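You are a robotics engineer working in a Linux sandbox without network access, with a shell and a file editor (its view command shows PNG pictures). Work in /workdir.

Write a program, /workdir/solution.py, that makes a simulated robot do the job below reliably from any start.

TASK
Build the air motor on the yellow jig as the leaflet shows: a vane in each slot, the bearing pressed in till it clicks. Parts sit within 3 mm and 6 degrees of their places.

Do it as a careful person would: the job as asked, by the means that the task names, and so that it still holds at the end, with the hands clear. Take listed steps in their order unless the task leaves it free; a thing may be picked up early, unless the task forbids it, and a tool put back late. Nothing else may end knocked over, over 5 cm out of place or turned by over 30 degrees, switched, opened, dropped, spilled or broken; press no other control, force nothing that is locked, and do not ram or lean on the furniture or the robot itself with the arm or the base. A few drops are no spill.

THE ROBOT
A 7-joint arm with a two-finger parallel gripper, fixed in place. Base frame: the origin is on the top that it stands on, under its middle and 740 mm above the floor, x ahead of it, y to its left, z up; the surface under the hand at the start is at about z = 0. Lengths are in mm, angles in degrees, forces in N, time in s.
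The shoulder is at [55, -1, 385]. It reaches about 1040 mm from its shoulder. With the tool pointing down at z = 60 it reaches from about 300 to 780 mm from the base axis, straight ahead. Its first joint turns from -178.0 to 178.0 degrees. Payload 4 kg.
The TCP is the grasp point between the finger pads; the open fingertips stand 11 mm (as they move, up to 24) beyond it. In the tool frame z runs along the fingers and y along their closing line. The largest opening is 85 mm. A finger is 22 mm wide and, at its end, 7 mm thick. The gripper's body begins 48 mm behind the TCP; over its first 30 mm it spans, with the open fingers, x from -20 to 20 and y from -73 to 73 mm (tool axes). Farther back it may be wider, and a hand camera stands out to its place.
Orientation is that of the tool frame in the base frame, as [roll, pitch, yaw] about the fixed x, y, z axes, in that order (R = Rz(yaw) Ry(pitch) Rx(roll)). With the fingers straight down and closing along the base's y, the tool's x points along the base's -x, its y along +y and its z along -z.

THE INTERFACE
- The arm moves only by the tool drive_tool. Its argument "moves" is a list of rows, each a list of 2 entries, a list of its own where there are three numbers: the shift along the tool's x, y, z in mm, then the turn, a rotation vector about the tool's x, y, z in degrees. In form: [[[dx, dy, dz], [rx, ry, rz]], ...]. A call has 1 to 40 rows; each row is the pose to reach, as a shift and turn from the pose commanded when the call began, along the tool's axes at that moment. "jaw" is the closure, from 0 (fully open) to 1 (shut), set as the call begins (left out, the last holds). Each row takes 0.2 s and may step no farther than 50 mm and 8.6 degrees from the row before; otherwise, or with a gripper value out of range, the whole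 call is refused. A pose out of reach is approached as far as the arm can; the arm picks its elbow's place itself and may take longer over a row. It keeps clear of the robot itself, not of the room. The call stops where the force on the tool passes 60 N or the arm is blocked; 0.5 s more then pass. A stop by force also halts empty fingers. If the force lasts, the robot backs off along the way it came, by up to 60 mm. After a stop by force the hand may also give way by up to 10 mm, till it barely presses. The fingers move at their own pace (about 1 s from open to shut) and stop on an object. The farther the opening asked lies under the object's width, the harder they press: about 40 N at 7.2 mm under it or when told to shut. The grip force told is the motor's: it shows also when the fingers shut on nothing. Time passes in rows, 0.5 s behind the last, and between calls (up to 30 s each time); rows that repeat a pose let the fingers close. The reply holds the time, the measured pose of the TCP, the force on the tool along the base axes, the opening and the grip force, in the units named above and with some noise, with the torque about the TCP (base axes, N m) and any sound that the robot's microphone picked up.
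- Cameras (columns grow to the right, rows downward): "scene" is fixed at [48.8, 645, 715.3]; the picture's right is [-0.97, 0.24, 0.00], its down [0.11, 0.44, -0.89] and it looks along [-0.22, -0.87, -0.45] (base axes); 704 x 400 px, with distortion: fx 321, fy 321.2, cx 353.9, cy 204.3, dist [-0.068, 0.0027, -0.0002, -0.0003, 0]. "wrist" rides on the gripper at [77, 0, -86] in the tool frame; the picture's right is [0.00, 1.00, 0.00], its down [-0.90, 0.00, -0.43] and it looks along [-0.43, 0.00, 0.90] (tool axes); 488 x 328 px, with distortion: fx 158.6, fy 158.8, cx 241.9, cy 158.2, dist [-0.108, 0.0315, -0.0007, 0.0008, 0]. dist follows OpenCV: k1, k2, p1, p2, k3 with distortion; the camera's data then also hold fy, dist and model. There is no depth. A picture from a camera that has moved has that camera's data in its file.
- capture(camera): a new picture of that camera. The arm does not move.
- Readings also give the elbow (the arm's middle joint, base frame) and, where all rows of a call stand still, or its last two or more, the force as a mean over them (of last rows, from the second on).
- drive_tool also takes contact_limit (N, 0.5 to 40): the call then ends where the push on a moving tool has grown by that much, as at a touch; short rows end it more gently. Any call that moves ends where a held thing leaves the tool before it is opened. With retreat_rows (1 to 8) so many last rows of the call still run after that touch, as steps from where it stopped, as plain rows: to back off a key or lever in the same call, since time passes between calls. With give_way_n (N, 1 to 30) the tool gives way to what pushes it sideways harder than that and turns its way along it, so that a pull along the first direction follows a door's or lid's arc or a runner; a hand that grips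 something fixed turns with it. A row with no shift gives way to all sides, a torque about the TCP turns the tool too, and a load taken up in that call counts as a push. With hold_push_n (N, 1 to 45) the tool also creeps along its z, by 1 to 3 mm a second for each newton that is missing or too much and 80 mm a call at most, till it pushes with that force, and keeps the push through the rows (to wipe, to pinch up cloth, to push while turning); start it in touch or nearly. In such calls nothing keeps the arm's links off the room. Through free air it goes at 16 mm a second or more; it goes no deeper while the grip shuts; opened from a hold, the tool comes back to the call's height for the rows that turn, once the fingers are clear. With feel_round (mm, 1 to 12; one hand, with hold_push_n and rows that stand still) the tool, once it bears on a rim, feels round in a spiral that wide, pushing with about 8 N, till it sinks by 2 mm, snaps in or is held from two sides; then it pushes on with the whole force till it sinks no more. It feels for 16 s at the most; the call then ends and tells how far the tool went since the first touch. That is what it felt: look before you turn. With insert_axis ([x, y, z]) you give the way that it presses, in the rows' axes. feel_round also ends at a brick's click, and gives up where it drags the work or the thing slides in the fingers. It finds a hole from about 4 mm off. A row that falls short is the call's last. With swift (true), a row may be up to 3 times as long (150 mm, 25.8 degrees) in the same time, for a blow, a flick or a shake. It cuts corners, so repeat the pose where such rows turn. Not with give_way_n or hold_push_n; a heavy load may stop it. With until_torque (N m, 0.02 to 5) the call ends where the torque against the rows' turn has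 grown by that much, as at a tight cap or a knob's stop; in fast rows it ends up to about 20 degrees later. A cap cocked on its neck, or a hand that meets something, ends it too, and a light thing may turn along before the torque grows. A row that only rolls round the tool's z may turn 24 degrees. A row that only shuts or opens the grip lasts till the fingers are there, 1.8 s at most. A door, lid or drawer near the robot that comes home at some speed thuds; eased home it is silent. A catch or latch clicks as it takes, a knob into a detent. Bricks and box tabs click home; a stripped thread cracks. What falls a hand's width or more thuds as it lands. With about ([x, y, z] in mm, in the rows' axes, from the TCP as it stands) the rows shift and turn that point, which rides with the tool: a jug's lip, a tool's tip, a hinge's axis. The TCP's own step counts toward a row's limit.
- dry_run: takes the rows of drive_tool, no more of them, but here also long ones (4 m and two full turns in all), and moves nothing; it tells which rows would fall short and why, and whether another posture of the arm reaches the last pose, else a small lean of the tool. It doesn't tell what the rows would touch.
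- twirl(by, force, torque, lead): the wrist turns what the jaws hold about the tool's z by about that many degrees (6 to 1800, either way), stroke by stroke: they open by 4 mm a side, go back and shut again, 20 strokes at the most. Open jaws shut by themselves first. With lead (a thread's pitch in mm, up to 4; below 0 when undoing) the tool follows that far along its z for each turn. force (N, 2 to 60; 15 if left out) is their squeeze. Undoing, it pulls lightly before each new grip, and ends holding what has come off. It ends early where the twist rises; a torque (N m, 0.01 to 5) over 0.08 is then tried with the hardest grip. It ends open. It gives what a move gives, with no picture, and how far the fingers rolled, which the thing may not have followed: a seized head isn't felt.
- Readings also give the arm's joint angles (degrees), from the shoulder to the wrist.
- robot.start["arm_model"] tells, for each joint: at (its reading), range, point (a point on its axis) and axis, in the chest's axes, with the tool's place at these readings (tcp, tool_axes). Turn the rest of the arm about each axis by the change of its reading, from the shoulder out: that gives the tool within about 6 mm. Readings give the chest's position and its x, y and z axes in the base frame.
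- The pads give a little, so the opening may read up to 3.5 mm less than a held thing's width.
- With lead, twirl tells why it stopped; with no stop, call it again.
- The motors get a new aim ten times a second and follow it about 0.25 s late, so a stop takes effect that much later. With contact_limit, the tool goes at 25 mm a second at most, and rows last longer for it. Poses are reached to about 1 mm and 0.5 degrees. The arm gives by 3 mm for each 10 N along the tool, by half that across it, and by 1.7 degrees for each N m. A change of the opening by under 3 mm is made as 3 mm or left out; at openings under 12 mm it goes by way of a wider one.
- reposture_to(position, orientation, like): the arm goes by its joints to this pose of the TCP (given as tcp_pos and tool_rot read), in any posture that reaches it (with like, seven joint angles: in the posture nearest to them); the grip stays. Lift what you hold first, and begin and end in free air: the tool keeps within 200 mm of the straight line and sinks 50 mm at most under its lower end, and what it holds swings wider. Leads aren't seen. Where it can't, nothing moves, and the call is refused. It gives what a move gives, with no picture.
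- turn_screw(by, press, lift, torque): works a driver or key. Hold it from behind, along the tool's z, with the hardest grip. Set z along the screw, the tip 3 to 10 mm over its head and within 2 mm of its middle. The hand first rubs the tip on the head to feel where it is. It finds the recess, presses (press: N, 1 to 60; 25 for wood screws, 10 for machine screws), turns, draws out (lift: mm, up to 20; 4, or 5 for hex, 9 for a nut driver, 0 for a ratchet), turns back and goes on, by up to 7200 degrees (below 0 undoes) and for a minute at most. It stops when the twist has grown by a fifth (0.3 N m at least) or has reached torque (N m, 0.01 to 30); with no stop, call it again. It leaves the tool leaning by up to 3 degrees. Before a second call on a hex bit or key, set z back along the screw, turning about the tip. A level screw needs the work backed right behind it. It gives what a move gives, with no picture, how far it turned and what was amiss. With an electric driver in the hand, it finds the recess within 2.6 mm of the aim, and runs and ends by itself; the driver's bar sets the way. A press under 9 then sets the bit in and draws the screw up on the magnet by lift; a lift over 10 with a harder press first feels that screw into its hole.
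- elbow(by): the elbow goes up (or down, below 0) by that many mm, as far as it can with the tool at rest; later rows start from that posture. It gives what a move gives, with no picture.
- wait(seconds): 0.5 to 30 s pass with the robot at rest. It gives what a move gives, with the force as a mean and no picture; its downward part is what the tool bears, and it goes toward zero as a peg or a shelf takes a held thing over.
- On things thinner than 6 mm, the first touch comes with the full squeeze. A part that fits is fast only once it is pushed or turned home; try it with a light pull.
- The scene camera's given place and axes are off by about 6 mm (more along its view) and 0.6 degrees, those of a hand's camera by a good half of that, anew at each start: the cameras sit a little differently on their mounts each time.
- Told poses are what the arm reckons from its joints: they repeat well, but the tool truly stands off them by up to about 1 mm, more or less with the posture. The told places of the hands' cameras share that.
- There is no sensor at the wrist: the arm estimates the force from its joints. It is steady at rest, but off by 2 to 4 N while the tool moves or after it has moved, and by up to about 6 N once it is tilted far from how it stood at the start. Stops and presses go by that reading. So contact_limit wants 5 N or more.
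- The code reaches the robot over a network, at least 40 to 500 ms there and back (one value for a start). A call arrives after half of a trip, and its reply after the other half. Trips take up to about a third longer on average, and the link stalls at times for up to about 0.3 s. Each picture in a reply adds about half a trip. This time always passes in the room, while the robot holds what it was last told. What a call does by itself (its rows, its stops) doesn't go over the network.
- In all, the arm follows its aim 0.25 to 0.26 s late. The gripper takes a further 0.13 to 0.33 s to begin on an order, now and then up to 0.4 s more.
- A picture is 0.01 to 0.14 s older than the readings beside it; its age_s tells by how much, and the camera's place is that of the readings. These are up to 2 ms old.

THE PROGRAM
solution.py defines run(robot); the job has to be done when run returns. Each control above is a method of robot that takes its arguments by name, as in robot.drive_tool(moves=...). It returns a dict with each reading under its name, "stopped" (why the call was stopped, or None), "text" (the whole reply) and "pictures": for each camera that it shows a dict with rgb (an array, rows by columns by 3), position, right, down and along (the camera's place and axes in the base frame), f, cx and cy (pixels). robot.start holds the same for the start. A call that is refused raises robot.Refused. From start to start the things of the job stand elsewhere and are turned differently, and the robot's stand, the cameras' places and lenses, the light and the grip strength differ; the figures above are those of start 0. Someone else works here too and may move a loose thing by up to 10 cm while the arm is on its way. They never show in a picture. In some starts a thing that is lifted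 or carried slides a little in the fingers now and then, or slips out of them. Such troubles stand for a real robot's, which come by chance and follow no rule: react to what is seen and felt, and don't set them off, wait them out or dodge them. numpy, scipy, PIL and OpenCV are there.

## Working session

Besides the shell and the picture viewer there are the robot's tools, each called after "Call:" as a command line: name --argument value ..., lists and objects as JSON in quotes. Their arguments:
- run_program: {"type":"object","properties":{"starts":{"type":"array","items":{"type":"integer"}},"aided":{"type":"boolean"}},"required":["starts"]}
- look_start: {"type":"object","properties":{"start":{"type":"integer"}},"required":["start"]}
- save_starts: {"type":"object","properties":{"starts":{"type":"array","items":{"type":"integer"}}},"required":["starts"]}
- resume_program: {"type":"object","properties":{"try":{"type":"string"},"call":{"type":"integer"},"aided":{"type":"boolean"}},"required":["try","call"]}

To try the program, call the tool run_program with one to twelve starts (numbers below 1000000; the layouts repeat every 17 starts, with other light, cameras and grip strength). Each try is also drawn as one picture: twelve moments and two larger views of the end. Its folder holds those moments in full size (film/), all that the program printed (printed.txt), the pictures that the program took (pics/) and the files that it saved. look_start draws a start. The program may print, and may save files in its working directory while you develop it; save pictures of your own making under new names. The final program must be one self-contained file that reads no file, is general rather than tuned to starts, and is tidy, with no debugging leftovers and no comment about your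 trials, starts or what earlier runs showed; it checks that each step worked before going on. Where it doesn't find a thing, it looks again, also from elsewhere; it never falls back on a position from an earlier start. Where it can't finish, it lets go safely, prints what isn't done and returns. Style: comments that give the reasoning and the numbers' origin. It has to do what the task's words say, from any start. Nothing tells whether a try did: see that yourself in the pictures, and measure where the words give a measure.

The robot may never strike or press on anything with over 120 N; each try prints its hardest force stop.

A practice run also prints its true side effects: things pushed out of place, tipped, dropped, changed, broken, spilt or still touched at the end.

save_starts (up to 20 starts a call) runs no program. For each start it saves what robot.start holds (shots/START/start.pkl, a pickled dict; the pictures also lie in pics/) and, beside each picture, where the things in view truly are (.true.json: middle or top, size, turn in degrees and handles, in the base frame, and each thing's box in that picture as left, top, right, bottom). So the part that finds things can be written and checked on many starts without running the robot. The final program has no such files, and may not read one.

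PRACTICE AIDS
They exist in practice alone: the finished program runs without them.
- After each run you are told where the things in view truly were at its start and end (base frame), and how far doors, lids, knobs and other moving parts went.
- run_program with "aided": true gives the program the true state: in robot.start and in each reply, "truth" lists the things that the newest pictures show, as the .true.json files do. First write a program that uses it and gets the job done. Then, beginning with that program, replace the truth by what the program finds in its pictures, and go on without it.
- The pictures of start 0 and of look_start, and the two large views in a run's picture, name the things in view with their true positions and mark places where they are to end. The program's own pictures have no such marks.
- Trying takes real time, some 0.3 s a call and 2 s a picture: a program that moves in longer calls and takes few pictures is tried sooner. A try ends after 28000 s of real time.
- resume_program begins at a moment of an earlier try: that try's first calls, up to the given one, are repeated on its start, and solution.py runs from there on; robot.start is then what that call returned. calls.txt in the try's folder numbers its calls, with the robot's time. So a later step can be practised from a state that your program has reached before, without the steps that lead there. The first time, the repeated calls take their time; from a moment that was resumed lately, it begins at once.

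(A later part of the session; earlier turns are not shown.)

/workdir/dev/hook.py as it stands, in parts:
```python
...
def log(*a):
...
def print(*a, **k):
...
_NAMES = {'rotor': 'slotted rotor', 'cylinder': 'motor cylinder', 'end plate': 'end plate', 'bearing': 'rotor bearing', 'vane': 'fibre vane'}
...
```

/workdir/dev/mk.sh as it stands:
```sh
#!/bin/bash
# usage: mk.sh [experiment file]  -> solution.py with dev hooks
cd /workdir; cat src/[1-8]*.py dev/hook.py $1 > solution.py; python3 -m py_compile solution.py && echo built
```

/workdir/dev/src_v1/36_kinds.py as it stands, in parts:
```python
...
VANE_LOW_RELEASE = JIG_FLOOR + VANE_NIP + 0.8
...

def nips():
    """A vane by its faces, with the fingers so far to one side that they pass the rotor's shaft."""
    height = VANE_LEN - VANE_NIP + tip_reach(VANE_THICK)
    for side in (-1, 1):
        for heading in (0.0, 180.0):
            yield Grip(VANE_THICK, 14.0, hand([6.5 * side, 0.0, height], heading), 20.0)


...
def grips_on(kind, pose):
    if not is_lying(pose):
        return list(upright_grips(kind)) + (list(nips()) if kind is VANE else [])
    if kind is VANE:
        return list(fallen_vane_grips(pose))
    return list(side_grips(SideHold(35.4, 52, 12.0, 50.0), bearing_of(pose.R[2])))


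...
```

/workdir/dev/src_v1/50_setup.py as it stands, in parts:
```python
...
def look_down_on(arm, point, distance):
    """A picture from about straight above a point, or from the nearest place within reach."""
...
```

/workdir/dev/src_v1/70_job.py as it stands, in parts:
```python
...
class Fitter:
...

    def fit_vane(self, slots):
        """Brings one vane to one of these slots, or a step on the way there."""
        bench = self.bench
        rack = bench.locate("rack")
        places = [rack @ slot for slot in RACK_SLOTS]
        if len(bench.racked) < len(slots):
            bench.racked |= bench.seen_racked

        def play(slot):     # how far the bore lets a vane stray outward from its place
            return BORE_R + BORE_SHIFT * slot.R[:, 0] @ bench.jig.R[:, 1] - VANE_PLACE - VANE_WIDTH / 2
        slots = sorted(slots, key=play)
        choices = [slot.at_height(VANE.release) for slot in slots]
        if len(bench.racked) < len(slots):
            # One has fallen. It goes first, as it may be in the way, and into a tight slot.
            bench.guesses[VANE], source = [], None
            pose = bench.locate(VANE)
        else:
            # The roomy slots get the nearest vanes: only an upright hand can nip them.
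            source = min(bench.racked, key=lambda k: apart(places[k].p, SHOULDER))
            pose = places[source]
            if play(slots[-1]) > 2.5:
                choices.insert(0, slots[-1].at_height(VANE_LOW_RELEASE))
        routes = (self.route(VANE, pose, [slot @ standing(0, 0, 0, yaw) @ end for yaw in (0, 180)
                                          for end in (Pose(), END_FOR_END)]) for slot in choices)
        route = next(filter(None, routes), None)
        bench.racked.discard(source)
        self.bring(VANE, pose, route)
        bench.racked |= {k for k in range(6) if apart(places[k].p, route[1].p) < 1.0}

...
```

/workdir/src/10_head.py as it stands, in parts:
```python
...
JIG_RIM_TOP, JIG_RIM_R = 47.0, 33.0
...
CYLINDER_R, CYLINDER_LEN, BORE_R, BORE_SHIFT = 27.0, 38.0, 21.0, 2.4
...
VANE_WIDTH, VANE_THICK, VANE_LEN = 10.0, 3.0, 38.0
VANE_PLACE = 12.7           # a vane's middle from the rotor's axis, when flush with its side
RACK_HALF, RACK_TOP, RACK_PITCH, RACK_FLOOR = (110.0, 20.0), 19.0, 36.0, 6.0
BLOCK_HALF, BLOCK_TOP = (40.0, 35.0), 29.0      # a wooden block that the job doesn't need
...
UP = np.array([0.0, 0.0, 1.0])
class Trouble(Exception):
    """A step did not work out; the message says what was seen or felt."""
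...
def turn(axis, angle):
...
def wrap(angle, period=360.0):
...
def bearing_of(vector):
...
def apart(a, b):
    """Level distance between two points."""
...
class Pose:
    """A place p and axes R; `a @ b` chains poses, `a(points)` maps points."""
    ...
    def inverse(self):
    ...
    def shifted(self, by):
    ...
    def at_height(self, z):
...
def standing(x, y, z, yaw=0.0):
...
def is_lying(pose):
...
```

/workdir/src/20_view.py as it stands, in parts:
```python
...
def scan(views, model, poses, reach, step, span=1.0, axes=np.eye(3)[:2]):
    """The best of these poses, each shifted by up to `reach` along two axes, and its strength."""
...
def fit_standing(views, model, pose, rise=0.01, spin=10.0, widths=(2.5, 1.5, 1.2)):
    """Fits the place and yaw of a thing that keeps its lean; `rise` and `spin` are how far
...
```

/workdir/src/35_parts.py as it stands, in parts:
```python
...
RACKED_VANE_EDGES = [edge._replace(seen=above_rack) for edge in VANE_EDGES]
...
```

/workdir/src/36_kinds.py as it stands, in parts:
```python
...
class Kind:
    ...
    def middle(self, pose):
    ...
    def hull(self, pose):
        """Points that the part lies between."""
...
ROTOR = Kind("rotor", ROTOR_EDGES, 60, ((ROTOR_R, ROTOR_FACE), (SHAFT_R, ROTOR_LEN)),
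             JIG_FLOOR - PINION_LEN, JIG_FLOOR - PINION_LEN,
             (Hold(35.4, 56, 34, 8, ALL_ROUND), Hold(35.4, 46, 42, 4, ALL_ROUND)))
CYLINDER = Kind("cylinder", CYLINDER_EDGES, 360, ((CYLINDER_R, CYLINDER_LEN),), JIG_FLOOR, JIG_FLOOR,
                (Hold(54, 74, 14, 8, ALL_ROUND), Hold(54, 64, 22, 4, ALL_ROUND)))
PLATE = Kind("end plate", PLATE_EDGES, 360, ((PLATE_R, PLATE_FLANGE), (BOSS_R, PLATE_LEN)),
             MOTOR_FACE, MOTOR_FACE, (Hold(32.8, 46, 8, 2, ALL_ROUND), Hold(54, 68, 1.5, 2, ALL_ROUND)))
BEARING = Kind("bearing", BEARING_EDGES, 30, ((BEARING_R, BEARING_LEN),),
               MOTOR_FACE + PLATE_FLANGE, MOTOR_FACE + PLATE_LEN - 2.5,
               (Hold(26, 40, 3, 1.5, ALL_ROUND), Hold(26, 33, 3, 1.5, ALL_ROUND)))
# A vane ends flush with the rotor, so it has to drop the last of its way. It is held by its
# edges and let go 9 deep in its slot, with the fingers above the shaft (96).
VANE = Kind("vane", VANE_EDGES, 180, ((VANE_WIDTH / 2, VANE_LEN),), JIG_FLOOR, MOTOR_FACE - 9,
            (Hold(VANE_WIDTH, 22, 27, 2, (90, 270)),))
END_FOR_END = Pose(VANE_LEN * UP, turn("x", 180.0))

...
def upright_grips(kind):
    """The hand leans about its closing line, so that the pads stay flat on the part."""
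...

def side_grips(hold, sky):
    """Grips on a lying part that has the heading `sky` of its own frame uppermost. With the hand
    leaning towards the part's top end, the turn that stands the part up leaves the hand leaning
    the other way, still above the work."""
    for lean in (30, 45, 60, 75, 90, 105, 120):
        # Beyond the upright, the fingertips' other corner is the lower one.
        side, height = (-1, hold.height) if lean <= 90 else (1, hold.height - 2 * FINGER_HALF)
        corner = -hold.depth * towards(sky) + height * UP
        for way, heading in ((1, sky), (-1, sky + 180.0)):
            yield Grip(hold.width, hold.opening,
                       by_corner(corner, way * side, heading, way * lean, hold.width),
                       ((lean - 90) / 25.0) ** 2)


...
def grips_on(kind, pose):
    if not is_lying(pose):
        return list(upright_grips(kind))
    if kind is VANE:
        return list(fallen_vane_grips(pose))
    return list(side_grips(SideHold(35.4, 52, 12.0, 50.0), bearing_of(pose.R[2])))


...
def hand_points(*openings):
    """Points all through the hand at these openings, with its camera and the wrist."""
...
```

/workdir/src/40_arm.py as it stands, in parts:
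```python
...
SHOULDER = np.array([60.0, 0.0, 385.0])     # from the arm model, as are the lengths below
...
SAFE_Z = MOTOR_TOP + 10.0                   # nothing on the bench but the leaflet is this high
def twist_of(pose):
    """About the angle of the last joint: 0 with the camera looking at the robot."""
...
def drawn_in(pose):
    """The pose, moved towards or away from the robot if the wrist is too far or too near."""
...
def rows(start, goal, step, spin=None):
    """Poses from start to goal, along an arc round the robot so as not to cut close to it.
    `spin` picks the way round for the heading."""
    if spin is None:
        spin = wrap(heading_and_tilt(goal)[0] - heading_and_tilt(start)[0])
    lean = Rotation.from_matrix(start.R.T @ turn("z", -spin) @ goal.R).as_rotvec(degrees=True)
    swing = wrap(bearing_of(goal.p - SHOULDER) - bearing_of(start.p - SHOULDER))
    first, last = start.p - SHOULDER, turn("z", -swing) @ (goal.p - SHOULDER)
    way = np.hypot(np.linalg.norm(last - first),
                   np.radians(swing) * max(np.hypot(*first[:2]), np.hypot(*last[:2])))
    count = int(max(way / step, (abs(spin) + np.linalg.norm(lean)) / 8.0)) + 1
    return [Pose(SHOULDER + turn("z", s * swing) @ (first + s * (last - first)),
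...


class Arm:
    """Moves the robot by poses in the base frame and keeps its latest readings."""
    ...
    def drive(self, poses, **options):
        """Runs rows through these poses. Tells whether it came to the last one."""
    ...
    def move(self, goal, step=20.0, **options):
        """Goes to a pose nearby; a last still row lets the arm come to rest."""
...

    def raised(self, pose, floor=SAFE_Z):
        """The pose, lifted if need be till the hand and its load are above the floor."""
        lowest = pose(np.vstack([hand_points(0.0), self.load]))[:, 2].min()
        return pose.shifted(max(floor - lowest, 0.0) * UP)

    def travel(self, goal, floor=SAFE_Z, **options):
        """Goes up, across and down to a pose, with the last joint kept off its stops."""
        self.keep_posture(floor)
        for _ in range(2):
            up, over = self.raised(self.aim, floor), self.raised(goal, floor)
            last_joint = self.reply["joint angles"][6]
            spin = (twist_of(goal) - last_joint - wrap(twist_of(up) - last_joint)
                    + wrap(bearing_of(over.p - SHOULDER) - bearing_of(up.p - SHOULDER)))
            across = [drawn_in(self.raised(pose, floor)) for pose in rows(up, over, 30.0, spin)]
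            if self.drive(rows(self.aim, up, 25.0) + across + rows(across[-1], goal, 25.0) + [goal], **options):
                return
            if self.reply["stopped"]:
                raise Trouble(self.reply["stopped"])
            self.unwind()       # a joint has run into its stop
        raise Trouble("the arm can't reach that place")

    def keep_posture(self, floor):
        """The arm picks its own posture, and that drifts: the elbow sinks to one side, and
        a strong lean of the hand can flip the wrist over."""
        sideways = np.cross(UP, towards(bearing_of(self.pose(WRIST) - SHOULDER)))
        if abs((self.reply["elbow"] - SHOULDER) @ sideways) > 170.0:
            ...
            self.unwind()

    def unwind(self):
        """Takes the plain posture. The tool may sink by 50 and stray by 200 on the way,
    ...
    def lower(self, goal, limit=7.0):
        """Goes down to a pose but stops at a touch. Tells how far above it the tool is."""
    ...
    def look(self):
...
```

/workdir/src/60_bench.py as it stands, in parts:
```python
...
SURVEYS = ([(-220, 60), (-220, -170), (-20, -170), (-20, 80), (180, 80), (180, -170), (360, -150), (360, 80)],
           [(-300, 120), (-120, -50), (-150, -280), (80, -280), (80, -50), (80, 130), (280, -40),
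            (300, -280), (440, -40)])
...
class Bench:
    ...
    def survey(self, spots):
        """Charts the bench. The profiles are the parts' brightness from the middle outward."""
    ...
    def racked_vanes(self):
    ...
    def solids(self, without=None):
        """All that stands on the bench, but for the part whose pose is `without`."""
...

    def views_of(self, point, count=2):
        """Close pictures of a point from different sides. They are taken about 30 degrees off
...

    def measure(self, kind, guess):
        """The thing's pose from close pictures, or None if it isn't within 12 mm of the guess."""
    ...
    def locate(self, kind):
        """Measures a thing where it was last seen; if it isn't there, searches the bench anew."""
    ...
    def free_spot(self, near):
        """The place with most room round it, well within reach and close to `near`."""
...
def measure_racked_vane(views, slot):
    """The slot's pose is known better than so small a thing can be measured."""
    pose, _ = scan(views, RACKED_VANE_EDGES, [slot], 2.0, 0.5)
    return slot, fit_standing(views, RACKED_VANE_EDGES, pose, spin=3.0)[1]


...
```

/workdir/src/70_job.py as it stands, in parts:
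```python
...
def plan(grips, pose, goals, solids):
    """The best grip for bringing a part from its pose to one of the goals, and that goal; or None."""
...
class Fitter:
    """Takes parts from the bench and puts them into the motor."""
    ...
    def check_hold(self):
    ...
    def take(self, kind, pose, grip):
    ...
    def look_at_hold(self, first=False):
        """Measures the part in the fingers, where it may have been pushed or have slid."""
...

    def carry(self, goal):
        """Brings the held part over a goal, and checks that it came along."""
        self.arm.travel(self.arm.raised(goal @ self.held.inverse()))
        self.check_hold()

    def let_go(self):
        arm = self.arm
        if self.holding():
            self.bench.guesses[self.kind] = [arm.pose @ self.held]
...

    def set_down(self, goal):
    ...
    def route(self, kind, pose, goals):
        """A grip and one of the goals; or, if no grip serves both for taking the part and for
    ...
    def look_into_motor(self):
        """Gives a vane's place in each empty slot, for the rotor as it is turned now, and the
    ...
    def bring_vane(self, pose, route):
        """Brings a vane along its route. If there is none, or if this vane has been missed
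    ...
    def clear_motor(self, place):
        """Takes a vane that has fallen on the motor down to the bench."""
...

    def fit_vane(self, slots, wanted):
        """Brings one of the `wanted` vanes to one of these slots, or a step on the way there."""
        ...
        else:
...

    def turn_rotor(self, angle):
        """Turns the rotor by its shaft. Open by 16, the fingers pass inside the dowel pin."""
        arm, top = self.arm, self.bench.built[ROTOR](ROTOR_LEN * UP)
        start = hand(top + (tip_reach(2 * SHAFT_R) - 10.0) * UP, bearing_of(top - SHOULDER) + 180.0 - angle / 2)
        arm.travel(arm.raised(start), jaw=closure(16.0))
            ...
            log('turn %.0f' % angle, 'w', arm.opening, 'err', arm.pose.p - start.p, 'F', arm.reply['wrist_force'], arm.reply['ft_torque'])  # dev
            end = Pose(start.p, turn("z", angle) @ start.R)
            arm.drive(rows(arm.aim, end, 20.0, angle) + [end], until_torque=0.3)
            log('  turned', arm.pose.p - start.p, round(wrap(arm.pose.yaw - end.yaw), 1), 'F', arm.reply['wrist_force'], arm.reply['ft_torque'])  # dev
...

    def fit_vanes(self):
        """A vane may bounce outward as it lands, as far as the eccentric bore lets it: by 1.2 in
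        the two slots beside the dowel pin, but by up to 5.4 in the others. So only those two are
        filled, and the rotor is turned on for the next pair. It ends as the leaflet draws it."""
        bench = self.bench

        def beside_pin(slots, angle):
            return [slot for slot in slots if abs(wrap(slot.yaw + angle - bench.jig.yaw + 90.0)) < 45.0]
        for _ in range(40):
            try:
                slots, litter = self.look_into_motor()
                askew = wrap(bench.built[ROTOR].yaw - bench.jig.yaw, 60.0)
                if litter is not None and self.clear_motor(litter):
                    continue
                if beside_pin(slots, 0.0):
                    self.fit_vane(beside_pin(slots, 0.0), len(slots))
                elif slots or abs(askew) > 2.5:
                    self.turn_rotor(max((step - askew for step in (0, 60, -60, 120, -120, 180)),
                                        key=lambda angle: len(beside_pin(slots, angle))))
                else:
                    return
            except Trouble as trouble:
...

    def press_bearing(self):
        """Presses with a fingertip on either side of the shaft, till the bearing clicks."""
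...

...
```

```bash
cd /workdir && python3 - <<'E'
f='src/60_bench.py'; s=open(f).read()
s=s.replace('''    """The slot's pose is known better than so small a thing can be measured."""
    pose, _ = scan(views, RACKED_VANE_EDGES, [slot], 2.0, 0.5)
    return slot, fit_standing(views, RACKED_VANE_EDGES, pose, spin=3.0)[1]''','''    """The slot gives the pose. With next to nothing to search, far fewer edges fit by chance
    than in the other fits (a quarter at most), which the added share makes up for."""
    pose, _ = scan(views, RACKED_VANE_EDGES, [slot], 2.0, 0.5)
    return slot, fit_standing(views, RACKED_VANE_EDGES, pose, spin=3.0)[1] + 0.15''')
open(f,'w').write(s)
E
dev/mk.sh; cat dev/radii.py
```

```text
built
import sys,glob,re
for d in sorted(sum((glob.glob(f'runs/{r}_*') for r in sys.argv[1:]),[])):
    L=open(d+'/log.txt').read().split('\n'); V={}
    for l in L:
        if '] motor' in l and '| V' in l:
            for a,r in re.findall(r'(\d+):([\d.]+(?:@\d+)?)',l.split('| V')[1]): V[round(int(a)/60)%6]=r
    taps=[l for l in L if '] tap (' in l]
    print(d[5:],'wide',V.get(1),V.get(2),'mid',V.get(0),V.get(3),'narrow',V.get(4),V.get(5),'| taps',len(taps),'missed',sum(float(re.search(r'left (\S+)',l)[1])>5 for l in taps), 'left',[re.search(r'left (\S+)',l)[1] for l in taps if 'z 47' in l])
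```

Call:
run_program --starts '[1,3]' --aided true

```text
start 1: the program ran to its end; ended at 514 s after 272 calls; force stops 0; side effects: none; picture: runs/025_start1/film.png
truly, at the start (base frame, mm): slotted rotor middle [381.0, -291.0, 38.0], turned -26.0 degrees; motor cylinder middle [483.0, 52.0, 19.0], turned -14.0 degrees; fibre vane middle [565.0, -343.0, 25.0], turned 73.0 degrees; fibre vane middle [599.0, -354.0, 25.0], turned 73.0 degrees; fibre vane middle [634.0, -364.0, 25.0], turned 73.0 degrees; fibre vane middle [668.0, -374.0, 25.0], turned 73.0 degrees; fibre vane middle [703.0, -384.0, 25.0], turned 73.0 degrees; fibre vane middle [737.0, -395.0, 25.0], turned 73.0 degrees; end plate middle [542.0, -484.0, 8.0], turned 125.0 degrees; rotor bearing middle [483.0, -285.0, 4.0], turned -175.0 degrees; leaflet middle [755.0, 3.0, 133.0], turned -45.0 degrees; rotor block middle [354.0, 0.0, 15.0], turned -45.0 degrees
truly, at the end (base frame, mm): slotted rotor middle [453.0, -184.0, 58.0], turned -45.0 degrees; motor cylinder middle [453.0, -184.0, 61.0], turned -45.0 degrees; end plate middle [453.0, -184.0, 88.0], turned -45.0 degrees; rotor bearing middle [453.0, -184.0, 92.0], turned -171.0 degrees; rotor block middle [354.0, 0.0, 15.0], turned -45.0 degrees; vane rack middle [649.0, -368.0, 10.0], turned -16.0 degrees; leaflet middle [755.0, 3.0, 133.0], turned -45.0 degrees
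The motor is built.

start 3: the program ran to its end; ended at 657 s after 301 calls; force stops 0; side effects: none; picture: runs/025_start3/film.png
truly, at the start (base frame, mm): slotted rotor middle [104.0, -249.0, 38.0], turned 101.0 degrees; motor cylinder middle [16.0, -390.0, 19.0], turned 179.0 degrees; fibre vane middle [216.0, -632.0, 25.0], turned -9.0 degrees; fibre vane middle [210.0, -667.0, 25.0], turned -9.0 degrees; fibre vane middle [205.0, -703.0, 25.0], turned -9.0 degrees; fibre vane middle [199.0, -738.0, 25.0], turned -9.0 degrees; fibre vane middle [193.0, -774.0, 25.0], turned -9.0 degrees; fibre vane middle [187.0, -809.0, 25.0], turned -9.0 degrees; end plate middle [288.0, -408.0, 8.0], turned -165.0 degrees; rotor bearing middle [102.0, -344.0, 4.0], turned 78.0 degrees; rotor block middle [200.0, -250.0, 15.0], turned -90.0 degrees; leaflet middle [484.0, -460.0, 133.0], turned -91.0 degrees; vane rack middle [202.0, -720.0, 10.0], turned -99.0 degrees
truly, at the end (base frame, mm): slotted rotor middle [140.0, -450.0, 58.0], turned 30.0 degrees; motor cylinder middle [140.0, -449.0, 61.0], turned -89.0 degrees; end plate middle [199.0, -409.0, 8.0], turned -19.0 degrees; rotor bearing middle [102.0, -344.0, 4.0], turned 78.0 degrees; vane rack middle [202.0, -718.0, 10.0], turned -99.0 degrees; rotor block middle [200.0, -250.0, 15.0], turned -90.0 degrees; leaflet middle [484.0, -460.0, 133.0], turned -91.0 degrees
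Stopped: can't find the end plate. Not done: end plate, bearing, pressing the bearing in.
```

```bash
cd /workdir && grep -v "measure rack\|hover\|shut" runs/025_start1/log.txt | cut -c1-190 | sed -n 12,60p; echo; tail -32 runs/025_start3/log.txt | cut -c1-220; python3 dev/sum.py 025
```

```text
[24] route cylinder w 54 74 to [ 452.4 -183.8   42. ] [(24, 0), (25, 0)]
[24]   elbow [3.9, 39.5, -7.0, 110.4, 8.6, 30.4, 80.4] [-0.6 -0.3  0.1]
[24] take: left -0.2 err [ 0.2 -0.1 -0.2] F [0.1, 0.4, 1.8]
[25]   hold first share 0.66 shift [-1.1 -0.1 -0. ] turn [-0.   0.   0.2] | true-est [ 0.4 -0.1 -0. ] yaw -0 tilt 0
[26] set_in cylinder 0 left -0.3 err [-0.5  0.1] F [-0.9, -0.3, -2.1]
[28] measure cylinder [ 452.9 -184.2   61.6] -44.6 share 0.86  | true-est [ 0.1  0.2 -0.6] yaw -0 tilt 0 [0.86]
[30] motor [-0.5 -0.5] yaw -0.3 share 0.85 [-2, -1, -4, -1, -1, -1] litter -0.01 | V 
[32] route vane w 10.0 22 to [ 448.7 -196.1   71. ] [(18, 0), (11, 0)]
[32] take: left -0.4 err [-0.6  0.2 -0.4] F [0.7, -1.2, -0.3]
[33] tap (0.0, 0.0) z 71 left -0.3 F [-0.1  0.2  1.2]
[35] motor [-0.4 -0.7] yaw -1.0 share 0.87 [-1, 0, -4, -1, 36, -1] litter -0.01 | V 296:13.6
[35]   elbow [-15.0, 39.6, 15.0, 109.4, -17.8, 33.1, -73.6] [-0.4  0.2 -0.1]
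[37] route vane w 10.0 22 to [ 439.7 -187.    71. ] [(17, 0), (-50, 0)]
[37] take: left -0.2 err [-0.7 -0.4 -0.2] F [1.5, -0.6, 1.1]
[38] tap (0.0, 0.0) z 71 left 0.0 F [-0.1 -0.4 -0.1]
[40] motor [-0.2 -0.5] yaw -1.4 share 0.84 [-1, -1, -3, 30, 41, -1] litter 0.00 | V 239:12.4 296:13.6
[40] turn 121 w 9.7 err [-0.  -0.2  0. ] F [1.7, -0.1, -0.1] [-0.08, 0.24, 0.06]
[40]   turned [-0.  -0.1 -0.2] 0.1 F [0.6, -0.4, 0.5] [0.08, -0.05, -0.09]
[42] motor [-0.1 -0.6] yaw -2.9 share 0.86 [29, -2, -3, -1, -1, 36] litter -0.01 | V 57:18.4 355:14.9
[44] route vane w 10.0 22 to [ 448.3 -196.1   71. ] [(16, 0), (9, 0)]
[44] take: left -0.0 err [-0.7 -0.4 -0. ] F [1.2, 0.7, 0.2]
[45] tap (0.0, 0.0) z 71 left 0.0 F [-0.4 -0.3  0.3]
[47] motor [-0.4 -0.3] yaw -3.2 share 0.85 [22, -2, -2, -1, 38, 39] litter -0.03 | V 60:18.7 296:13.6 358:15.6
[49] route vane w 10.0 22 to [ 439.7 -186.4   71. ] [(15, 10), (-53, 10)]
[49] take: left 0.4 err [-0.3 -0.8  0.4] F [-0.2, -0.9, 0.4]
[50] tap (0.0, 0.0) z 71 left -0.3 F [ 0.3 -1.5  0.5]
[52] motor [-0.3 -0.1] yaw -3.1 share 0.84 [23, -2, -2, 32, 37, 37] litter -0.01 | V 60:18.7 234:13.2 296:13.6 358:15.6
[52] turn 123 w 9.7 err [-0.  -0.6  0.1] F [0.6, -0.2, 1.3] [-0.07, 0.01, 0.18]
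[52]   short: [ 0.1  0.2 -0.2] stopped in row 16: the torque grew by the amount asked; the commanded pose is now the meas [-32.0, 42.9, -9.8, 109.1, 13.9, 28.9, 40.0] 
[52]   turned [ 0.2 -0.1  0.2] -9.2 F [1.6, 0.3, -0.6] [0.05, 0.1, 0.01]
[54] motor [-0.2 -0.9] yaw -9.5 share 0.78 [38, 27, 39, -2, -1, 38] litter -0.04 | V 48:16.0 109:17.9 171:15.8 350:15.0
[56] route vane w 10.0 22 to [ 446.8 -195.6   71. ] [(14, 10), (2, 10)]
[56] take: left -0.1 err [-1.1 -0.7 -0.1] F [1.4, 0.7, 0.4]
[57] tap (0.0, 0.0) z 71 left 8.5 F [0.5 0.2 0.2]
[57] tap (0.0, -0.8) z 71 left -0.6 F [-0.  -0.1 -1. ]
[59] motor [ 0.3 -0.7] yaw -8.9 share 0.87 [37, 21, 38, -3, 39, 32] litter -0.03 | V 48:16.0 109:17.9 171:15.8 291:13.0 350:15.0
[61] route vane w 10.0 22 to [ 439.7 -185.5   71. ] [(14, 20), (-58, 20)]
[61] take: left -0.2 err [-0.3 -0.4 -0.2] F [-0.2, -0.4, -1.3]
[62] tap (0.0, 0.0) z 71 left 0.0 F [ 0.5 -0.5  0.2]
[64] motor [ 0.3 -0.8] yaw -9.0 share 0.81 [36, 19, 34, 27, 38, 36] litter -0.03 | V 48:16.0 109:17.9 171:15.8 229:13.0 291:13.0 350:15.0
[64] turn 9 w 9.7 err [-0.6 -0.5 -0.6] F [2.0, 0.7, -0.3] [0.05, 0.25, 0.17]
[64]   turned [-0.5 -0.5 -0.6] 0.1 F [0.5, 1.1, -0.5] [-0.06, 0.07, 0.18]
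[66] motor [ 0.3 -0.5] yaw -0.4 share 0.84 [37, 29, 33, 30, 38, 40] litter -0.03 | V 58:16.5 119:17.7 178:14.9 242:13.6 300:13.3 358:14.1
[68] measure end plate [ 541.8 -484.3    7.5] 124.4 share 0.92  | true-est [0.2 0.3 0.5] yaw 1 tilt 0 [0.92]
[68] route end plate w 32.8 46 to [ 452.4 -183.8   80. ] [(-85, 0), (85, 0)]
[68] take: left 0.1 err [-0.6 -0.7  0.1] F [0.4, -0.4, -0.4]
[69]   hold first share 0.71 shift [ 0.3  0.4 -0. ] turn [-0.  -0.  -0.4] | true-est [0.3 0.3 0.5] yaw 1 tilt 0
[70] set_in end plate 0 left 0.1 err [0.  0.1] F [1.6, 1.2, 3.6]
[72] measure end plate [ 452.6 -184.2   87.4] -45.6 share 0.87  | true-est [0.4 0.2 0.6] yaw 1 tilt 0 [0.87]

[56]   shut 10.0
[57]   hover | true-est [ 0.4 -0.7 -0.2] yaw 0 tilt 1
[57] tap (0.0, 0.0) z 71 left 0.3 F [-1.7  0.2  0.7]
[59] motor [-0.  -0.4] yaw -4.1 share 0.85 [40, 47, -1, 33, 43, 49] litter 0.08 | V 56:14.4 115:18.8 176:17.0 298:12.5 356:14.0
[61] measure rack [ 202.1 -718.2    0. ] 80.6 share 0.96
[61] route vane w 10.0 22 to [ 129.3 -442.8   71. ] [(-19, 30), (-44, 30)]
[61] take: left 0.5 err [-0.6 -0.6  0.5] F [1.0, 1.1, 0.9]
[61]   shut 10.0
[62]   hover | true-est [-0.  -0.5  0.4] yaw 0 tilt 2
[62] tap (0.0, 0.0) z 71 left 7.4 F [ 2.4  2.  -1. ]
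[62] tap (0.0, -0.8) z 71 left 0.5 F [ 1.8  1.4 -1.3]
[64] motor [0.7 0.3] yaw -3.9 share 0.70 [48, 42, 44, 36, 49, 50] litter 0.05 | V 56:14.4 115:18.8 172:16.1 234:13.6 296:13.4 356:15.0
[64] turn 4 w 9.6 err [ 0.2 -0.2  0.8] F [-0.4, 1.6, 0.2] [-0.22, -0.01, 0.02]
[64]   turned [ 0.1 -0.2  0.8] -0.1 F [0.0, 0.7, -0.8] [-0.15, 0.05, 0.01]
[66] motor [ 0.1 -0.3] yaw -0.3 share 0.70 [39, 54, 38, 38, 53, 50] litter 0.06 | V 0:15.0 59:13.9 119:18.4 180:16.0 240:13.9 298:12.5
[68] measure end plate [ 287.9 -407.7    7.5] -166.1 share 0.91  | true-est [ 0.1 -0.3  0.5] yaw 1 tilt 0 [0.91]
[68] route end plate w 32.8 46 to [ 140.  -449.9   80. ] [(-30, 0), (65, 0)]
[68] take: left 0.5 err [-0.1 -0.9  0.5] F [-1.1, 0.4, 0.3]
[68]   shut 32.9
[69]   hold first share 0.91 shift [-0.3  0.5  0. ] turn [ 0.  -0.   0.3] | true-est [-0.6 -0.3  0.5] yaw 1 tilt 0
[69]   short: [116.1 -65.4  -1. ] stopped in row 7: the held thing left the tool; the commanded pose is now the measured one [-70.6, 42.3, -11.1, 101.5, 12.3, 37.4, -28.7] 
[69] PRINT trying again: stopped in row 7: the held thing left the tool; the commanded pose is now the measured one
[71] measure end plate [ 282.8 -414.9   15.5] -18.7 share 0.06  | true-est [-83.8   5.9  -7.5] yaw -0 tilt 180 [0.06]
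[79] survey {'end plate': [0.86, 0.47], 'bearing': [0.65, 0.37], 'vane': [0.38, 0.34], 'rack': [0.8, 0.23], 'block': [0.81, 0.43]}
[81] measure end plate [ 199.1 -409.2   15.5] 160.8 share 0.45  | true-est [-0.1  0.2 -7.5] yaw -180 tilt 180 [0.45]
[83] measure end plate [ 160.2 -488.7    7.5] -70.6 share 0.18  | true-est [38.8 79.7  0.5] yaw 52 tilt 180 [0.18]
[85] measure end plate [ 182.5 -799.6   15.5] -143.2 share 0.29  | true-est [ 16.5 390.6  -7.5] yaw 124 tilt 180 [0.29]
[94] survey {'end plate': [0.86, 0.45], 'bearing': [0.66, 0.34], 'vane': [0.45, 0.41], 'rack': [0.75, 0.27], 'block': [0.71, 0.47]}
[96] measure end plate [ 199.3 -409.2   15.5] 160.9 share 0.45  | true-est [-0.3  0.2 -7.5] yaw -180 tilt 180 [0.45]
[98] measure end plate [ 183.4 -797.9    7.5] 168.6 share 0.25  | true-est [ 15.6 388.9   0.5] yaw 172 tilt 180 [0.25]
[100] measure end plate [ 158.8 -489.     7.5] -72.1 share 0.19  | true-est [40.2 80.   0.5] yaw 53 tilt 180 [0.19]
[100] PRINT Stopped: can't find the end plate. Not done: end plate, bearing, pressing the bearing in.
025_start1  S w10>71*5 x w10>71 78:The motor is built.
025_start3  S w10>71*6 x SLIP 69:!stopped in row 7: held thing left S S 100:Stopped: can't find end plate. Not
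```

```bash
cd /workdir && cat > dev/ed.py <<'E'
def sub(f,a,b,cnt=1):
    f='/workdir/'+f; s=open(f).read(); assert a in s,(f,a); open(f,'w').write(s.replace(a,b,cnt))
def between(f,a,b,new):
    f='/workdir/'+f; s=open(f).read(); i=s.index(a); j=s.index(b,i) if b else len(s); open(f,'w').write(s[:i]+new+s[j:])
E
python3 - <<'E'
exec(open('dev/ed.py').read())
f='src/36_kinds.py'; old=open('dev/src_v1/36_kinds.py').read()
between(f,'# A vane ends flush','END_FOR_END',old[old.index('# A vane ends flush'):old.index('END_FOR_END')])
sub(f,'def side_grips',old[old.index('def nips'):old.index('def side_grips')]+'def side_grips')
sub(f,'return list(upright_grips(kind))','return list(upright_grips(kind)) + (list(nips()) if kind is VANE else [])')
f='src/70_job.py'
between(f,'    def fit_vane(','    def turn_rotor','''    def fit_vane(self, slots):
        """Brings one vane to one of these slots, or a step on the way there."""
        bench = self.bench
        bench.locate("rack")

        def play(slot):     # how far the bore lets a vane stray outward from its place
            return BORE_R + BORE_SHIFT * slot.R[:, 0] @ bench.jig.R[:, 1] - VANE_PLACE - VANE_WIDTH / 2
        slots = sorted(slots, key=play)
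        choices = [slot.at_height(VANE.release) for slot in slots]
        if len(bench.racked) < len(slots):
            pose = bench.locate(VANE)       # one has fallen; it goes first, as it may be in the way
        else:
            # The roomy slots get the nearest vanes: only an upright hand can nip them.
            pose = min(bench.racked_vanes(), key=lambda vane: apart(vane.p, SHOULDER))
        if not is_lying(pose) and play(slots[-1]) > 2.5:
            choices.insert(0, slots[-1].at_height(VANE_LOW_RELEASE))
        routes = (self.route(VANE, pose, [slot @ standing(0, 0, 0, yaw) @ end for yaw in (0, 180)
                                          for end in (Pose(), END_FOR_END)]) for slot in choices)
        self.bring_vane(pose, next(filter(None, routes), None))
        bench.guesses[VANE] = [pose for pose in bench.guesses[VANE] if apart(pose.p, bench.jig.p) > BORE_R]

''')
between(f,'    def fit_vanes','    def press_bearing','''    def fit_vanes(self):
        """Fills the slots till the pictures show a vane in each. If the rotor has been nudged
        round meanwhile, it is turned back; not for a trifle, as turning works the vanes outward."""
        bench = self.bench
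        for _ in range(40):
            try:
                slots, litter = self.look_into_motor()
                askew = wrap(bench.built[ROTOR].yaw - bench.jig.yaw, 60.0)
                if litter is not None and self.clear_motor(litter):
                    continue
                if abs(askew) > 4.0:
                    self.turn_rotor(-askew)
                elif slots:
                    self.fit_vane(slots)
                else:
                    return
            except Trouble as trouble:
                print("trying again:", trouble)
        raise Trouble("not all six vanes are in")

''')
sub(f,'bearing_of(top - SHOULDER) + 180.0 - angle / 2)','bearing_of(top - SHOULDER) + 180.0)')
sub(f,'''            end = Pose(start.p, turn("z", angle) @ start.R)
            arm.drive(rows(arm.aim, end, 20.0, angle) + [end], until_torque=0.3)''','''            end = Pose(start.p, turn("z", angle) @ start.R)
            arm.move(end, until_torque=0.4)''')
E
cat > dev/e12.py <<'E'
def run(robot):
    a = Arm(robot); F = Fitter(a); B = F.bench
    for kind, n in ((PLATE, 7), (BEARING, 7), (CYLINDER, 5)):
        for i in range(n):
            pose = B.measure(kind, B.guesses[kind][0])
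            if not pose: break
            B.guesses[kind] = [pose]
            try:
                grip, goal = F.route(kind, pose, [B.jig @ standing(0, 0, kind.release, yaw) for yaw in range(0, 360, kind.period)])
                F.take(kind, pose, grip); F.carry(goal); F.look_at_hold(); F.set_down(pose)
                log('CARRY ok', kind.name)
            except Trouble as t:
                log('CARRY lost', kind.name, t); F.let_go(); v = a.look(); log([(t['centre'], t['tilt']) for t in v.truth if t['name'] == _NAMES[kind.name]])
                B.survey(SURVEYS[0])
E
dev/mk.sh dev/e12.py
```

```text
built
```

Call:
run_program --starts '[1,3,4,6]' --aided true

```text
start 1: the program ran to its end; ended at 814 s after 418 calls; force stops 0; side effects: none; picture: runs/026_start1/film.png
truly, at the start (base frame, mm): slotted rotor middle [381.0, -291.0, 38.0], turned -26.0 degrees; motor cylinder middle [483.0, 52.0, 19.0], turned -14.0 degrees; fibre vane middle [565.0, -343.0, 25.0], turned 73.0 degrees; fibre vane middle [599.0, -354.0, 25.0], turned 73.0 degrees; fibre vane middle [634.0, -364.0, 25.0], turned 73.0 degrees; fibre vane middle [668.0, -374.0, 25.0], turned 73.0 degrees; fibre vane middle [703.0, -384.0, 25.0], turned 73.0 degrees; fibre vane middle [737.0, -395.0, 25.0], turned 73.0 degrees; end plate middle [542.0, -484.0, 8.0], turned 125.0 degrees; rotor bearing middle [483.0, -285.0, 4.0], turned -175.0 degrees; leaflet middle [755.0, 3.0, 133.0], turned -45.0 degrees; rotor block middle [354.0, 0.0, 15.0], turned -45.0 degrees
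truly, at the end (base frame, mm): slotted rotor middle [381.0, -291.0, 38.0], turned -26.0 degrees; motor cylinder middle [491.0, 19.0, 19.0], turned -25.0 degrees; fibre vane middle [565.0, -343.0, 25.0], turned 73.0 degrees; fibre vane middle [599.0, -354.0, 25.0], turned 73.0 degrees; fibre vane middle [634.0, -364.0, 25.0], turned 73.0 degrees; fibre vane middle [668.0, -374.0, 25.0], turned 73.0 degrees; end plate middle [505.0, -316.0, 8.0], turned -122.0 degrees; rotor bearing middle [484.0, -283.0, 4.0], turned -179.0 degrees; rotor block middle [354.0, 0.0, 15.0], turned -45.0 degrees; leaflet middle [755.0, 3.0, 133.0], turned -45.0 degrees; vane rack middle [651.0, -369.0, 10.0], turned -17.0 degrees

start 3: the program ran to its end; ended at 845 s after 385 calls; force stops 0; side effects: none; picture: runs/026_start3/film.png
truly, at the start (base frame, mm): slotted rotor middle [104.0, -249.0, 38.0], turned 101.0 degrees; motor cylinder middle [16.0, -390.0, 19.0], turned 179.0 degrees; fibre vane middle [216.0, -632.0, 25.0], turned -9.0 degrees; fibre vane middle [210.0, -667.0, 25.0], turned -9.0 degrees; fibre vane middle [205.0, -703.0, 25.0], turned -9.0 degrees; fibre vane middle [199.0, -738.0, 25.0], turned -9.0 degrees; fibre vane middle [193.0, -774.0, 25.0], turned -9.0 degrees; fibre vane middle [187.0, -809.0, 25.0], turned -9.0 degrees; end plate middle [288.0, -408.0, 8.0], turned -165.0 degrees; rotor bearing middle [102.0, -344.0, 4.0], turned 78.0 degrees; rotor block middle [200.0, -250.0, 15.0], turned -90.0 degrees; leaflet middle [484.0, -460.0, 133.0], turned -91.0 degrees; vane rack middle [202.0, -720.0, 10.0], turned -99.0 degrees
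truly, at the end (base frame, mm): slotted rotor middle [104.0, -249.0, 38.0], turned 101.0 degrees; motor cylinder middle [57.0, -522.0, 19.0], turned -175.0 degrees; fibre vane middle [216.0, -632.0, 25.0], turned -9.0 degrees; fibre vane middle [210.0, -667.0, 25.0], turned -9.0 degrees; fibre vane middle [205.0, -703.0, 25.0], turned -9.0 degrees; fibre vane middle [199.0, -738.0, 25.0], turned -9.0 degrees; fibre vane middle [193.0, -774.0, 25.0], turned -9.0 degrees; fibre vane middle [187.0, -809.0, 25.0], turned -9.0 degrees; end plate middle [212.0, -440.0, 8.0], turned -114.0 degrees; rotor bearing middle [99.0, -346.0, 4.0], turned 81.0 degrees; vane rack middle [202.0, -720.0, 10.0], turned -99.0 degrees; leaflet middle [484.0, -460.0, 133.0], turned -91.0 degrees

start 4: the program ran to its end; ended at 626 s after 312 calls; force stops 0; side effects: vane bearing on the floor; picture: runs/026_start4/film.png
truly, at the start (base frame, mm): slotted rotor middle [403.0, -97.0, 38.0], turned 35.0 degrees; motor cylinder middle [353.0, -239.0, 19.0], turned -158.0 degrees; fibre vane middle [497.0, -273.0, 25.0], turned 22.0 degrees; fibre vane middle [510.0, -307.0, 25.0], turned 22.0 degrees; fibre vane middle [524.0, -340.0, 25.0], turned 22.0 degrees; fibre vane middle [537.0, -374.0, 25.0], turned 22.0 degrees; fibre vane middle [550.0, -407.0, 25.0], turned 22.0 degrees; fibre vane middle [564.0, -441.0, 25.0], turned 22.0 degrees; end plate middle [476.0, 65.0, 8.0], turned -46.0 degrees; rotor bearing middle [502.0, -458.0, 4.0], turned -45.0 degrees; leaflet middle [703.0, 102.0, 133.0], turned -44.0 degrees; rotor block middle [389.0, 36.0, 15.0], turned -45.0 degrees
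truly, at the end (base frame, mm):

start 6: the program ran to its end; ended at 473 s after 248 calls; force stops 0; side effects: none; picture: runs/026_start6/film.png
truly, at the start (base frame, mm): slotted rotor middle [538.0, -81.0, 38.0], turned -15.0 degrees; motor cylinder middle [522.0, 16.0, 19.0], turned -157.0 degrees; fibre vane middle [449.0, -213.0, 25.0], turned 59.0 degrees; fibre vane middle [480.0, -232.0, 25.0], turned 59.0 degrees; fibre vane middle [511.0, -250.0, 25.0], turned 59.0 degrees; fibre vane middle [541.0, -269.0, 25.0], turned 59.0 degrees; fibre vane middle [572.0, -288.0, 25.0], turned 59.0 degrees; fibre vane middle [603.0, -306.0, 25.0], turned 59.0 degrees; end plate middle [344.0, -130.0, 8.0], turned 80.0 degrees; rotor bearing middle [561.0, -157.0, 4.0], turned -95.0 degrees; vane rack middle [526.0, -260.0, 10.0], turned -31.0 degrees
truly, at the end (base frame, mm):
```

```bash
cd /workdir && python3 - <<'E'
import glob,re
for d in sorted(glob.glob('runs/026_*')):
    o=[]
    for l in open(d+'/log.txt'):
        m=re.search(r'hold hover share (\S+) shift \[([^\]]*)\] turn \[([^\]]*)\] \| true-est \[([^\]]*)\] yaw (\S+) tilt (\S+)',l)
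        if m: o.append('z%.0f'%float(m[4].split()[2])+('t'+m[6])*(m[6]!='0')+('y'+m[5])*(abs(float(m[5]))>2))
        elif 'CARRY ok' in l: o.append(l.split()[3][0].upper()+',')
        elif 'CARRY lost' in l: o.append('LOST(%s %s)'%(l.split()[3],re.search(r'row \d+|$',l)[0]))
        elif '] [(' in l or '] []' in l: o.append(l.split('] ',1)[1].strip())
        elif 'short' in l and 'left the tool' not in l: o.append(l[:100])
    print(d[5:],' '.join(o))
E
grep -h "CARRY lost" -A4 runs/026_start[46]/log.txt | cut -c1-200
```

```text
026_start1 z0 LOST(end row 4) [([543.0, -442.0, 8.0], 0)] LOST(end row 20) [([501.0, -316.0, 12.0], 9)] z4t9y10 E, z-1t9y-3 E, z-3 E, z0 E, z0 E, z0y13 B, z-0 B, z0 B, z-0y8 B, LOST(bearing row 5) [([483.0, -282.0, 4.0], 0)] z0y10 B, z-0y-3 B, z0 C, LOST(cylinder row 5) [([488.0, 62.0, 19.0], 0)] LOST(cylinder row 9) [([490.0, 19.0, 19.0], 0)] z0 C, z-0 C,
026_start3 LOST(end row 13) [([210.0, -436.0, 8.0], 0)] z-1 E, z0y4 E, z-0 E, z-0 E, z0 E, z-0 E, z0y14 B, z0y13 B, z-0y-10 B, z0y5 B, z0y-11 B, z0y4 B, z-0y15 B, z0 C, z-0 LOST(cylinder row 12) [([41.0, -407.0, 19.0], 0)] z-0 C, z0 C, LOST(cylinder row 8) [([57.0, -522.0, 19.0], 180)]
026_start4 z0 LOST(end row 9) [([490.0, 6.0, 8.0], 0)] z0 E, z-0 E, LOST(end row 6) [([491.0, 6.0, 8.0], 0)] z0 E, LOST(end row 12) [] B, LOST(bearing row 13) [] C, C, C, C, C,
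026_start6 z1 E, LOST(end row 4) [([343.0, -130.0, 8.0], 0)] LOST(end row 15) [] LOST(bearing row 5) [] C, C, LOST(cylinder row 15) [] C, C,
[20] CARRY lost end plate stopped in row 9: the held thing left the tool; the commanded pose is now the measured one
[21] [([490.0, 6.0, 8.0], 0)]
[29] survey {'rotor': [0.86, 0.57], 'cylinder': [0.85, 0.45], 'end plate': [0.87, 0.47], 'bearing': [0.62, 0.3], 'vane': [0.2, 0.19], 'rack': [0.65, 0.41], 'block': [0.85, 0.53]}
[31] measure end plate [490.5   5.3   7.5] -44.0 share 0.96  | true-est [-0.5  0.7  0.5] yaw 1 tilt 0 [0.96]
[31] take: left -0.1 err [ 0.3 -0.2 -0.1] F [1.3, -0.3, 1.6]
--
[40] CARRY lost end plate stopped in row 6: the held thing left the tool; the commanded pose is now the measured one
[41] [([491.0, 6.0, 8.0], 0)]
[49] survey {'rotor': [0.87, 0.56], 'cylinder': [0.85, 0.46], 'end plate': [0.87, 0.47], 'bearing': [0.62, 0.28], 'vane': [0.2, 0.19], 'rack': [0.65, 0.41], 'block': [0.85, 0.54]}
[51] measure end plate [491.2   5.9   7.5] -43.7 share 0.92  | true-est [-0.2  0.1  0.5] yaw -0 tilt 0 [0.92]
[51] take: left 0.2 err [ 0.1 -0.1  0.2] F [0.1, 0.4, 1.5]
--
[56] CARRY lost end plate stopped in row 12: the held thing left the tool; the commanded pose is now the measured one
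[57] []
[65] survey {'rotor': [0.84, 0.57], 'cylinder': [0.85, 0.45], 'end plate': [0.88, 0.47], 'bearing': [0.61, 0.36], 'vane': [0.22, 0.2], 'rack': [0.65, 0.44], 'block': [0.85, 0.56]}
[67] measure end plate [486.4 -39.3  15.5] -31.2 share 0.46   [0.46]
[69] measure bearing [ 501.4 -458.8    4. ] 11.6 share 0.97   [0.97]
--
[74] CARRY lost bearing stopped in row 13: the held thing left the tool; the commanded pose is now the measured one
[74]   HEARD thud, thud t 400.8
[74]   HEARD thud t 401.7
[75] []
[83] survey {'rotor': [0.87, 0.58], 'cylinder': [0.84, 0.46], 'end plate': [0.88, 0.47], 'bearing': [0.35, 0.27], 'vane': [0.23, 0.2], 'rack': [0.66, 0.41], 'block': [0.85, 0.55]}
--
[23] CARRY lost end plate stopped in row 4: the held thing left the tool; the commanded pose is now the measured one
[24] [([343.0, -130.0, 8.0], 0)]
[32] survey {'rotor': [0.77, 0.54], 'cylinder': [0.86, 0.44], 'end plate': [0.87, 0.4], 'bearing': [0.49, 0.27], 'vane': [0.24, 0.2], 'rack': [0.59, 0.34], 'block': [0.8, 0.45]}
[34] measure end plate [ 343.2 -128.6    7.5] 78.8 share 0.82  | true-est [-0.2 -1.4  0.5] yaw -1 tilt 0 [0.82]
[34] take: left -0.1 err [-0.3  0.3 -0.1] F [0.4, -1.0, -0.1]
--
[35] CARRY lost end plate stopped in row 15: the held thing left the tool; the commanded pose is now the measured one
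[36] []
[44] survey {'rotor': [0.77, 0.55], 'cylinder': [0.86, 0.44], 'end plate': [0.87, 0.4], 'bearing': [0.51, 0.38], 'vane': [0.2, 0.2], 'rack': [0.6, 0.27], 'block': [0.8, 0.45]}
[46] measure end plate [ 334.6 -158.4   15.5] -153.6 share 0.43   [0.43]
[48] measure bearing [ 560.8 -155.3    4. ] 22.0 share 0.86   [0.86]
--
[50] CARRY lost bearing stopped in row 5: the held thing left the tool; the commanded pose is now the measured one
[51] []
[59] survey {'rotor': [0.73, 0.72], 'cylinder': [0.84, 0.42], 'end plate': [0.87, 0.4], 'bearing': [0.38, 0.25], 'vane': [0.24, 0.21], 'rack': [0.59, 0.35], 'block': [0.8, 0.45]}
[61] measure bearing [ 323.9 -147.7   12. ] 28.1 share 0.15   [0.15]
[63] measure cylinder [521.2  16.8  19. ] -156.3 share 0.85   [0.85]
--
[73] CARRY lost cylinder stopped in row 15: the held thing left the tool; the commanded pose is now the measured one
[74] []
[82] survey {'rotor': [0.76, 0.71], 'cylinder': [0.78, 0.63], 'end plate': [0.88, 0.41], 'bearing': [0.36, 0.24], 'vane': [0.21, 0.21], 'rack': [0.61, 0.27], 'block': [0.8, 0.43]}
[84] measure cylinder [545.5 -35.6  19. ] -127.8 share 0.87   [0.87]
[84] take: left 0.1 err [0.1 0.6 0.1] F [-1.2, 0.0, -0.4]
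```

```bash
cd /workdir && python3 - <<'E'
exec(open('dev/ed.py').read())
f='src/40_arm.py'
between(f,'    def raised(','    def keep_posture','''    def raised(self, pose, floor=SAFE_Z):
        """The pose, lifted if need be till the hand and its load are above the floor,
        which is a height or a function that gives one under each point."""
        points = pose(np.vstack([hand_points(0.0, round(self.opening)), self.load]))
        heights = floor(points) if callable(floor) else floor
        return pose.shifted(max((heights - points[:, 2]).max(), 0.0) * UP)

    def travel(self, goal, floor=SAFE_Z, step=30.0, **options):
        """Goes up, across and down to a pose, with the last joint kept off its stops."""
        self.keep_posture(floor)
        for _ in range(2):
            start, end = self.aim, goal
            last_joint = self.reply["joint angles"][6]
            spin = (twist_of(end) - last_joint - wrap(twist_of(start) - last_joint)
                    + wrap(bearing_of(end.p - SHOULDER) - bearing_of(start.p - SHOULDER)))
            way = [start] + [drawn_in(self.raised(pose, floor))
                             for pose in [start] + rows(start, end, step, spin)] + [end, end]
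            if self.drive([row for a, b in zip(way, way[1:]) for row in rows(a, b, step + 5.0)], **options):
                return
            if self.reply["stopped"]:
                raise Trouble(self.reply["stopped"])
            self.unwind()       # a joint has run into its stop
        raise Trouble("the arm can't reach that place")

''')
sub(f,'''            start, end = self.aim, goal
            last_joint = self.reply["joint angles"][6]
            spin = (twist_of(end) - last_joint - wrap(twist_of(start) - last_joint)
                    + wrap(bearing_of(end.p - SHOULDER) - bearing_of(start.p - SHOULDER)))
            way = [start] + [drawn_in(self.raised(pose, floor))
                             for pose in [start] + rows(start, end, step, spin)] + [end, end]
            if self.drive([row for a, b in zip(way, way[1:]) for row in rows(a, b, step + 5.0)], **options):
''','''            start, last_joint = self.aim, self.reply["joint angles"][6]
            spin = (twist_of(goal) - last_joint - wrap(twist_of(start) - last_joint)
                    + wrap(bearing_of(goal.p - SHOULDER) - bearing_of(start.p - SHOULDER)))
            across = [drawn_in(self.raised(pose, floor)) for pose in [start] + rows(start, goal, step, spin)]
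            way = [start] + across + [goal, goal]
            if self.drive([row for a, b in zip(way, way[1:]) for row in rows(a, b, step + 5.0)], **options):
''')
sub(f,'''(abs(spin) + np.linalg.norm(lean)) / 8.0)) + 1''','''(abs(spin) + np.linalg.norm(lean)) / 8.0) - 1e-6) + 1''')
f='src/70_job.py'
between(f,'    def carry(','    def let_go','''    def carry(self, goal):
        """Brings the held part over a goal, and checks that it came along. It goes slowly and
        low, so that it neither tumbles nor rolls far if it slips out."""
        arm, floor = self.arm, self.bench.carrying_floor
        arm.travel(arm.raised(goal @ self.held.inverse(), floor), floor, step=16.0)
        self.check_hold()

''')
sub('src/60_bench.py','''    def views_of(''','''    def carrying_floor(self, points):
        """The heights that clear all loose things, wherever somebody may have put them.
        Towards the jig they rise steeply, to pass over the motor."""
        low = (RACK_FLOOR + VANE_LEN if self.racked else BLOCK_TOP) + 6.0
        beside_jig = np.hypot(*(points - self.jig.p)[:, :2].T) - JIG_RIM_R - 8.0
        return np.clip(SAFE_Z - 2.0 * beside_jig, low, SAFE_Z)

    def views_of(''')
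E
cat > dev/e13.py <<'E'
import random
def run(robot):
    a = Arm(robot); F = Fitter(a); B = F.bench; rng = random.Random(int(B.jig.p[0] * 1000))
    edges = [B.jig([x, s * 50, 0]) for x in (-50, 55) for s in (-1, 1)] + [B.jig([s * 78, 0, 0]) for s in (-1, 1)]
    R = B.locate('rack'); edges += [R([x, s * 32, 0]) for x in (-80, 0) for s in (-1, 1)]
    edges = [e for e in edges if 380 < apart(e, SHOULDER) < 600]; rng.shuffle(edges); used = []
    for kind in (ROTOR, CYLINDER, PLATE, BEARING):
        try:
            pose = B.locate(kind)
            spot = next((e for e in edges if all(apart(e, u) > 90 for u in used)), None) if rng.random() < 0.5 else None
            edge = spot is not None
            if not edge: spot = B.free_spot(B.jig([rng.uniform(-150, 150), rng.uniform(-200, 100), 0]))
            used.append(spot)
            tilt = 0 if edge and rng.random() < .6 else rng.choice([80, 90, 90, 95])
            goals = []
            for yaw in range(0, 360, 30):
              for spin in range(0, 360, 90):
                g = standing(0, 0, 0, yaw) @ Pose(R=turn('y', tilt)) @ standing(0, 0, 0, spin); g = g.shifted(spot - kind.middle(g))
                goals.append(g.shifted((((52 if edge else 12) - kind.hull(g)[:, 2].min())) * UP))
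            rng.shuffle(goals)
            grip, goal = plan(grips_on(kind, pose), pose, goals[:16], B.solids(without=pose))
            F.take(kind, pose, grip); F.carry(goal); a.lower(goal @ F.held.inverse()); F.let_go(); B.guesses[kind] = [standing(*spot)]
            log('DROPPED', kind.name, edge, tilt)
        except (Trouble, TypeError) as t:
            log('lost', kind.name, t); F.grip and F.let_go()
    V = [look_down_on(a, B.jig([x, y, 0.0]), 280.0) for x, y in SURVEYS[0]]
    for kind in (ROTOR, CYLINDER, PLATE, BEARING):
        T = [t for v in V for t in v.truth or [] if t['name'] == _NAMES[kind.name]]
        if T:
            W = B.views_of(np.array(T[0]['centre']) + [rng.uniform(-5, 5), rng.uniform(-5, 5), 5], 3)
            log('CASE', kind.name, np.round(B.jig.inverse()(T[0]['centre'])), T[0]['tilt'], len(W))
E
dev/mk.sh dev/e13.py
```

```text
built
```

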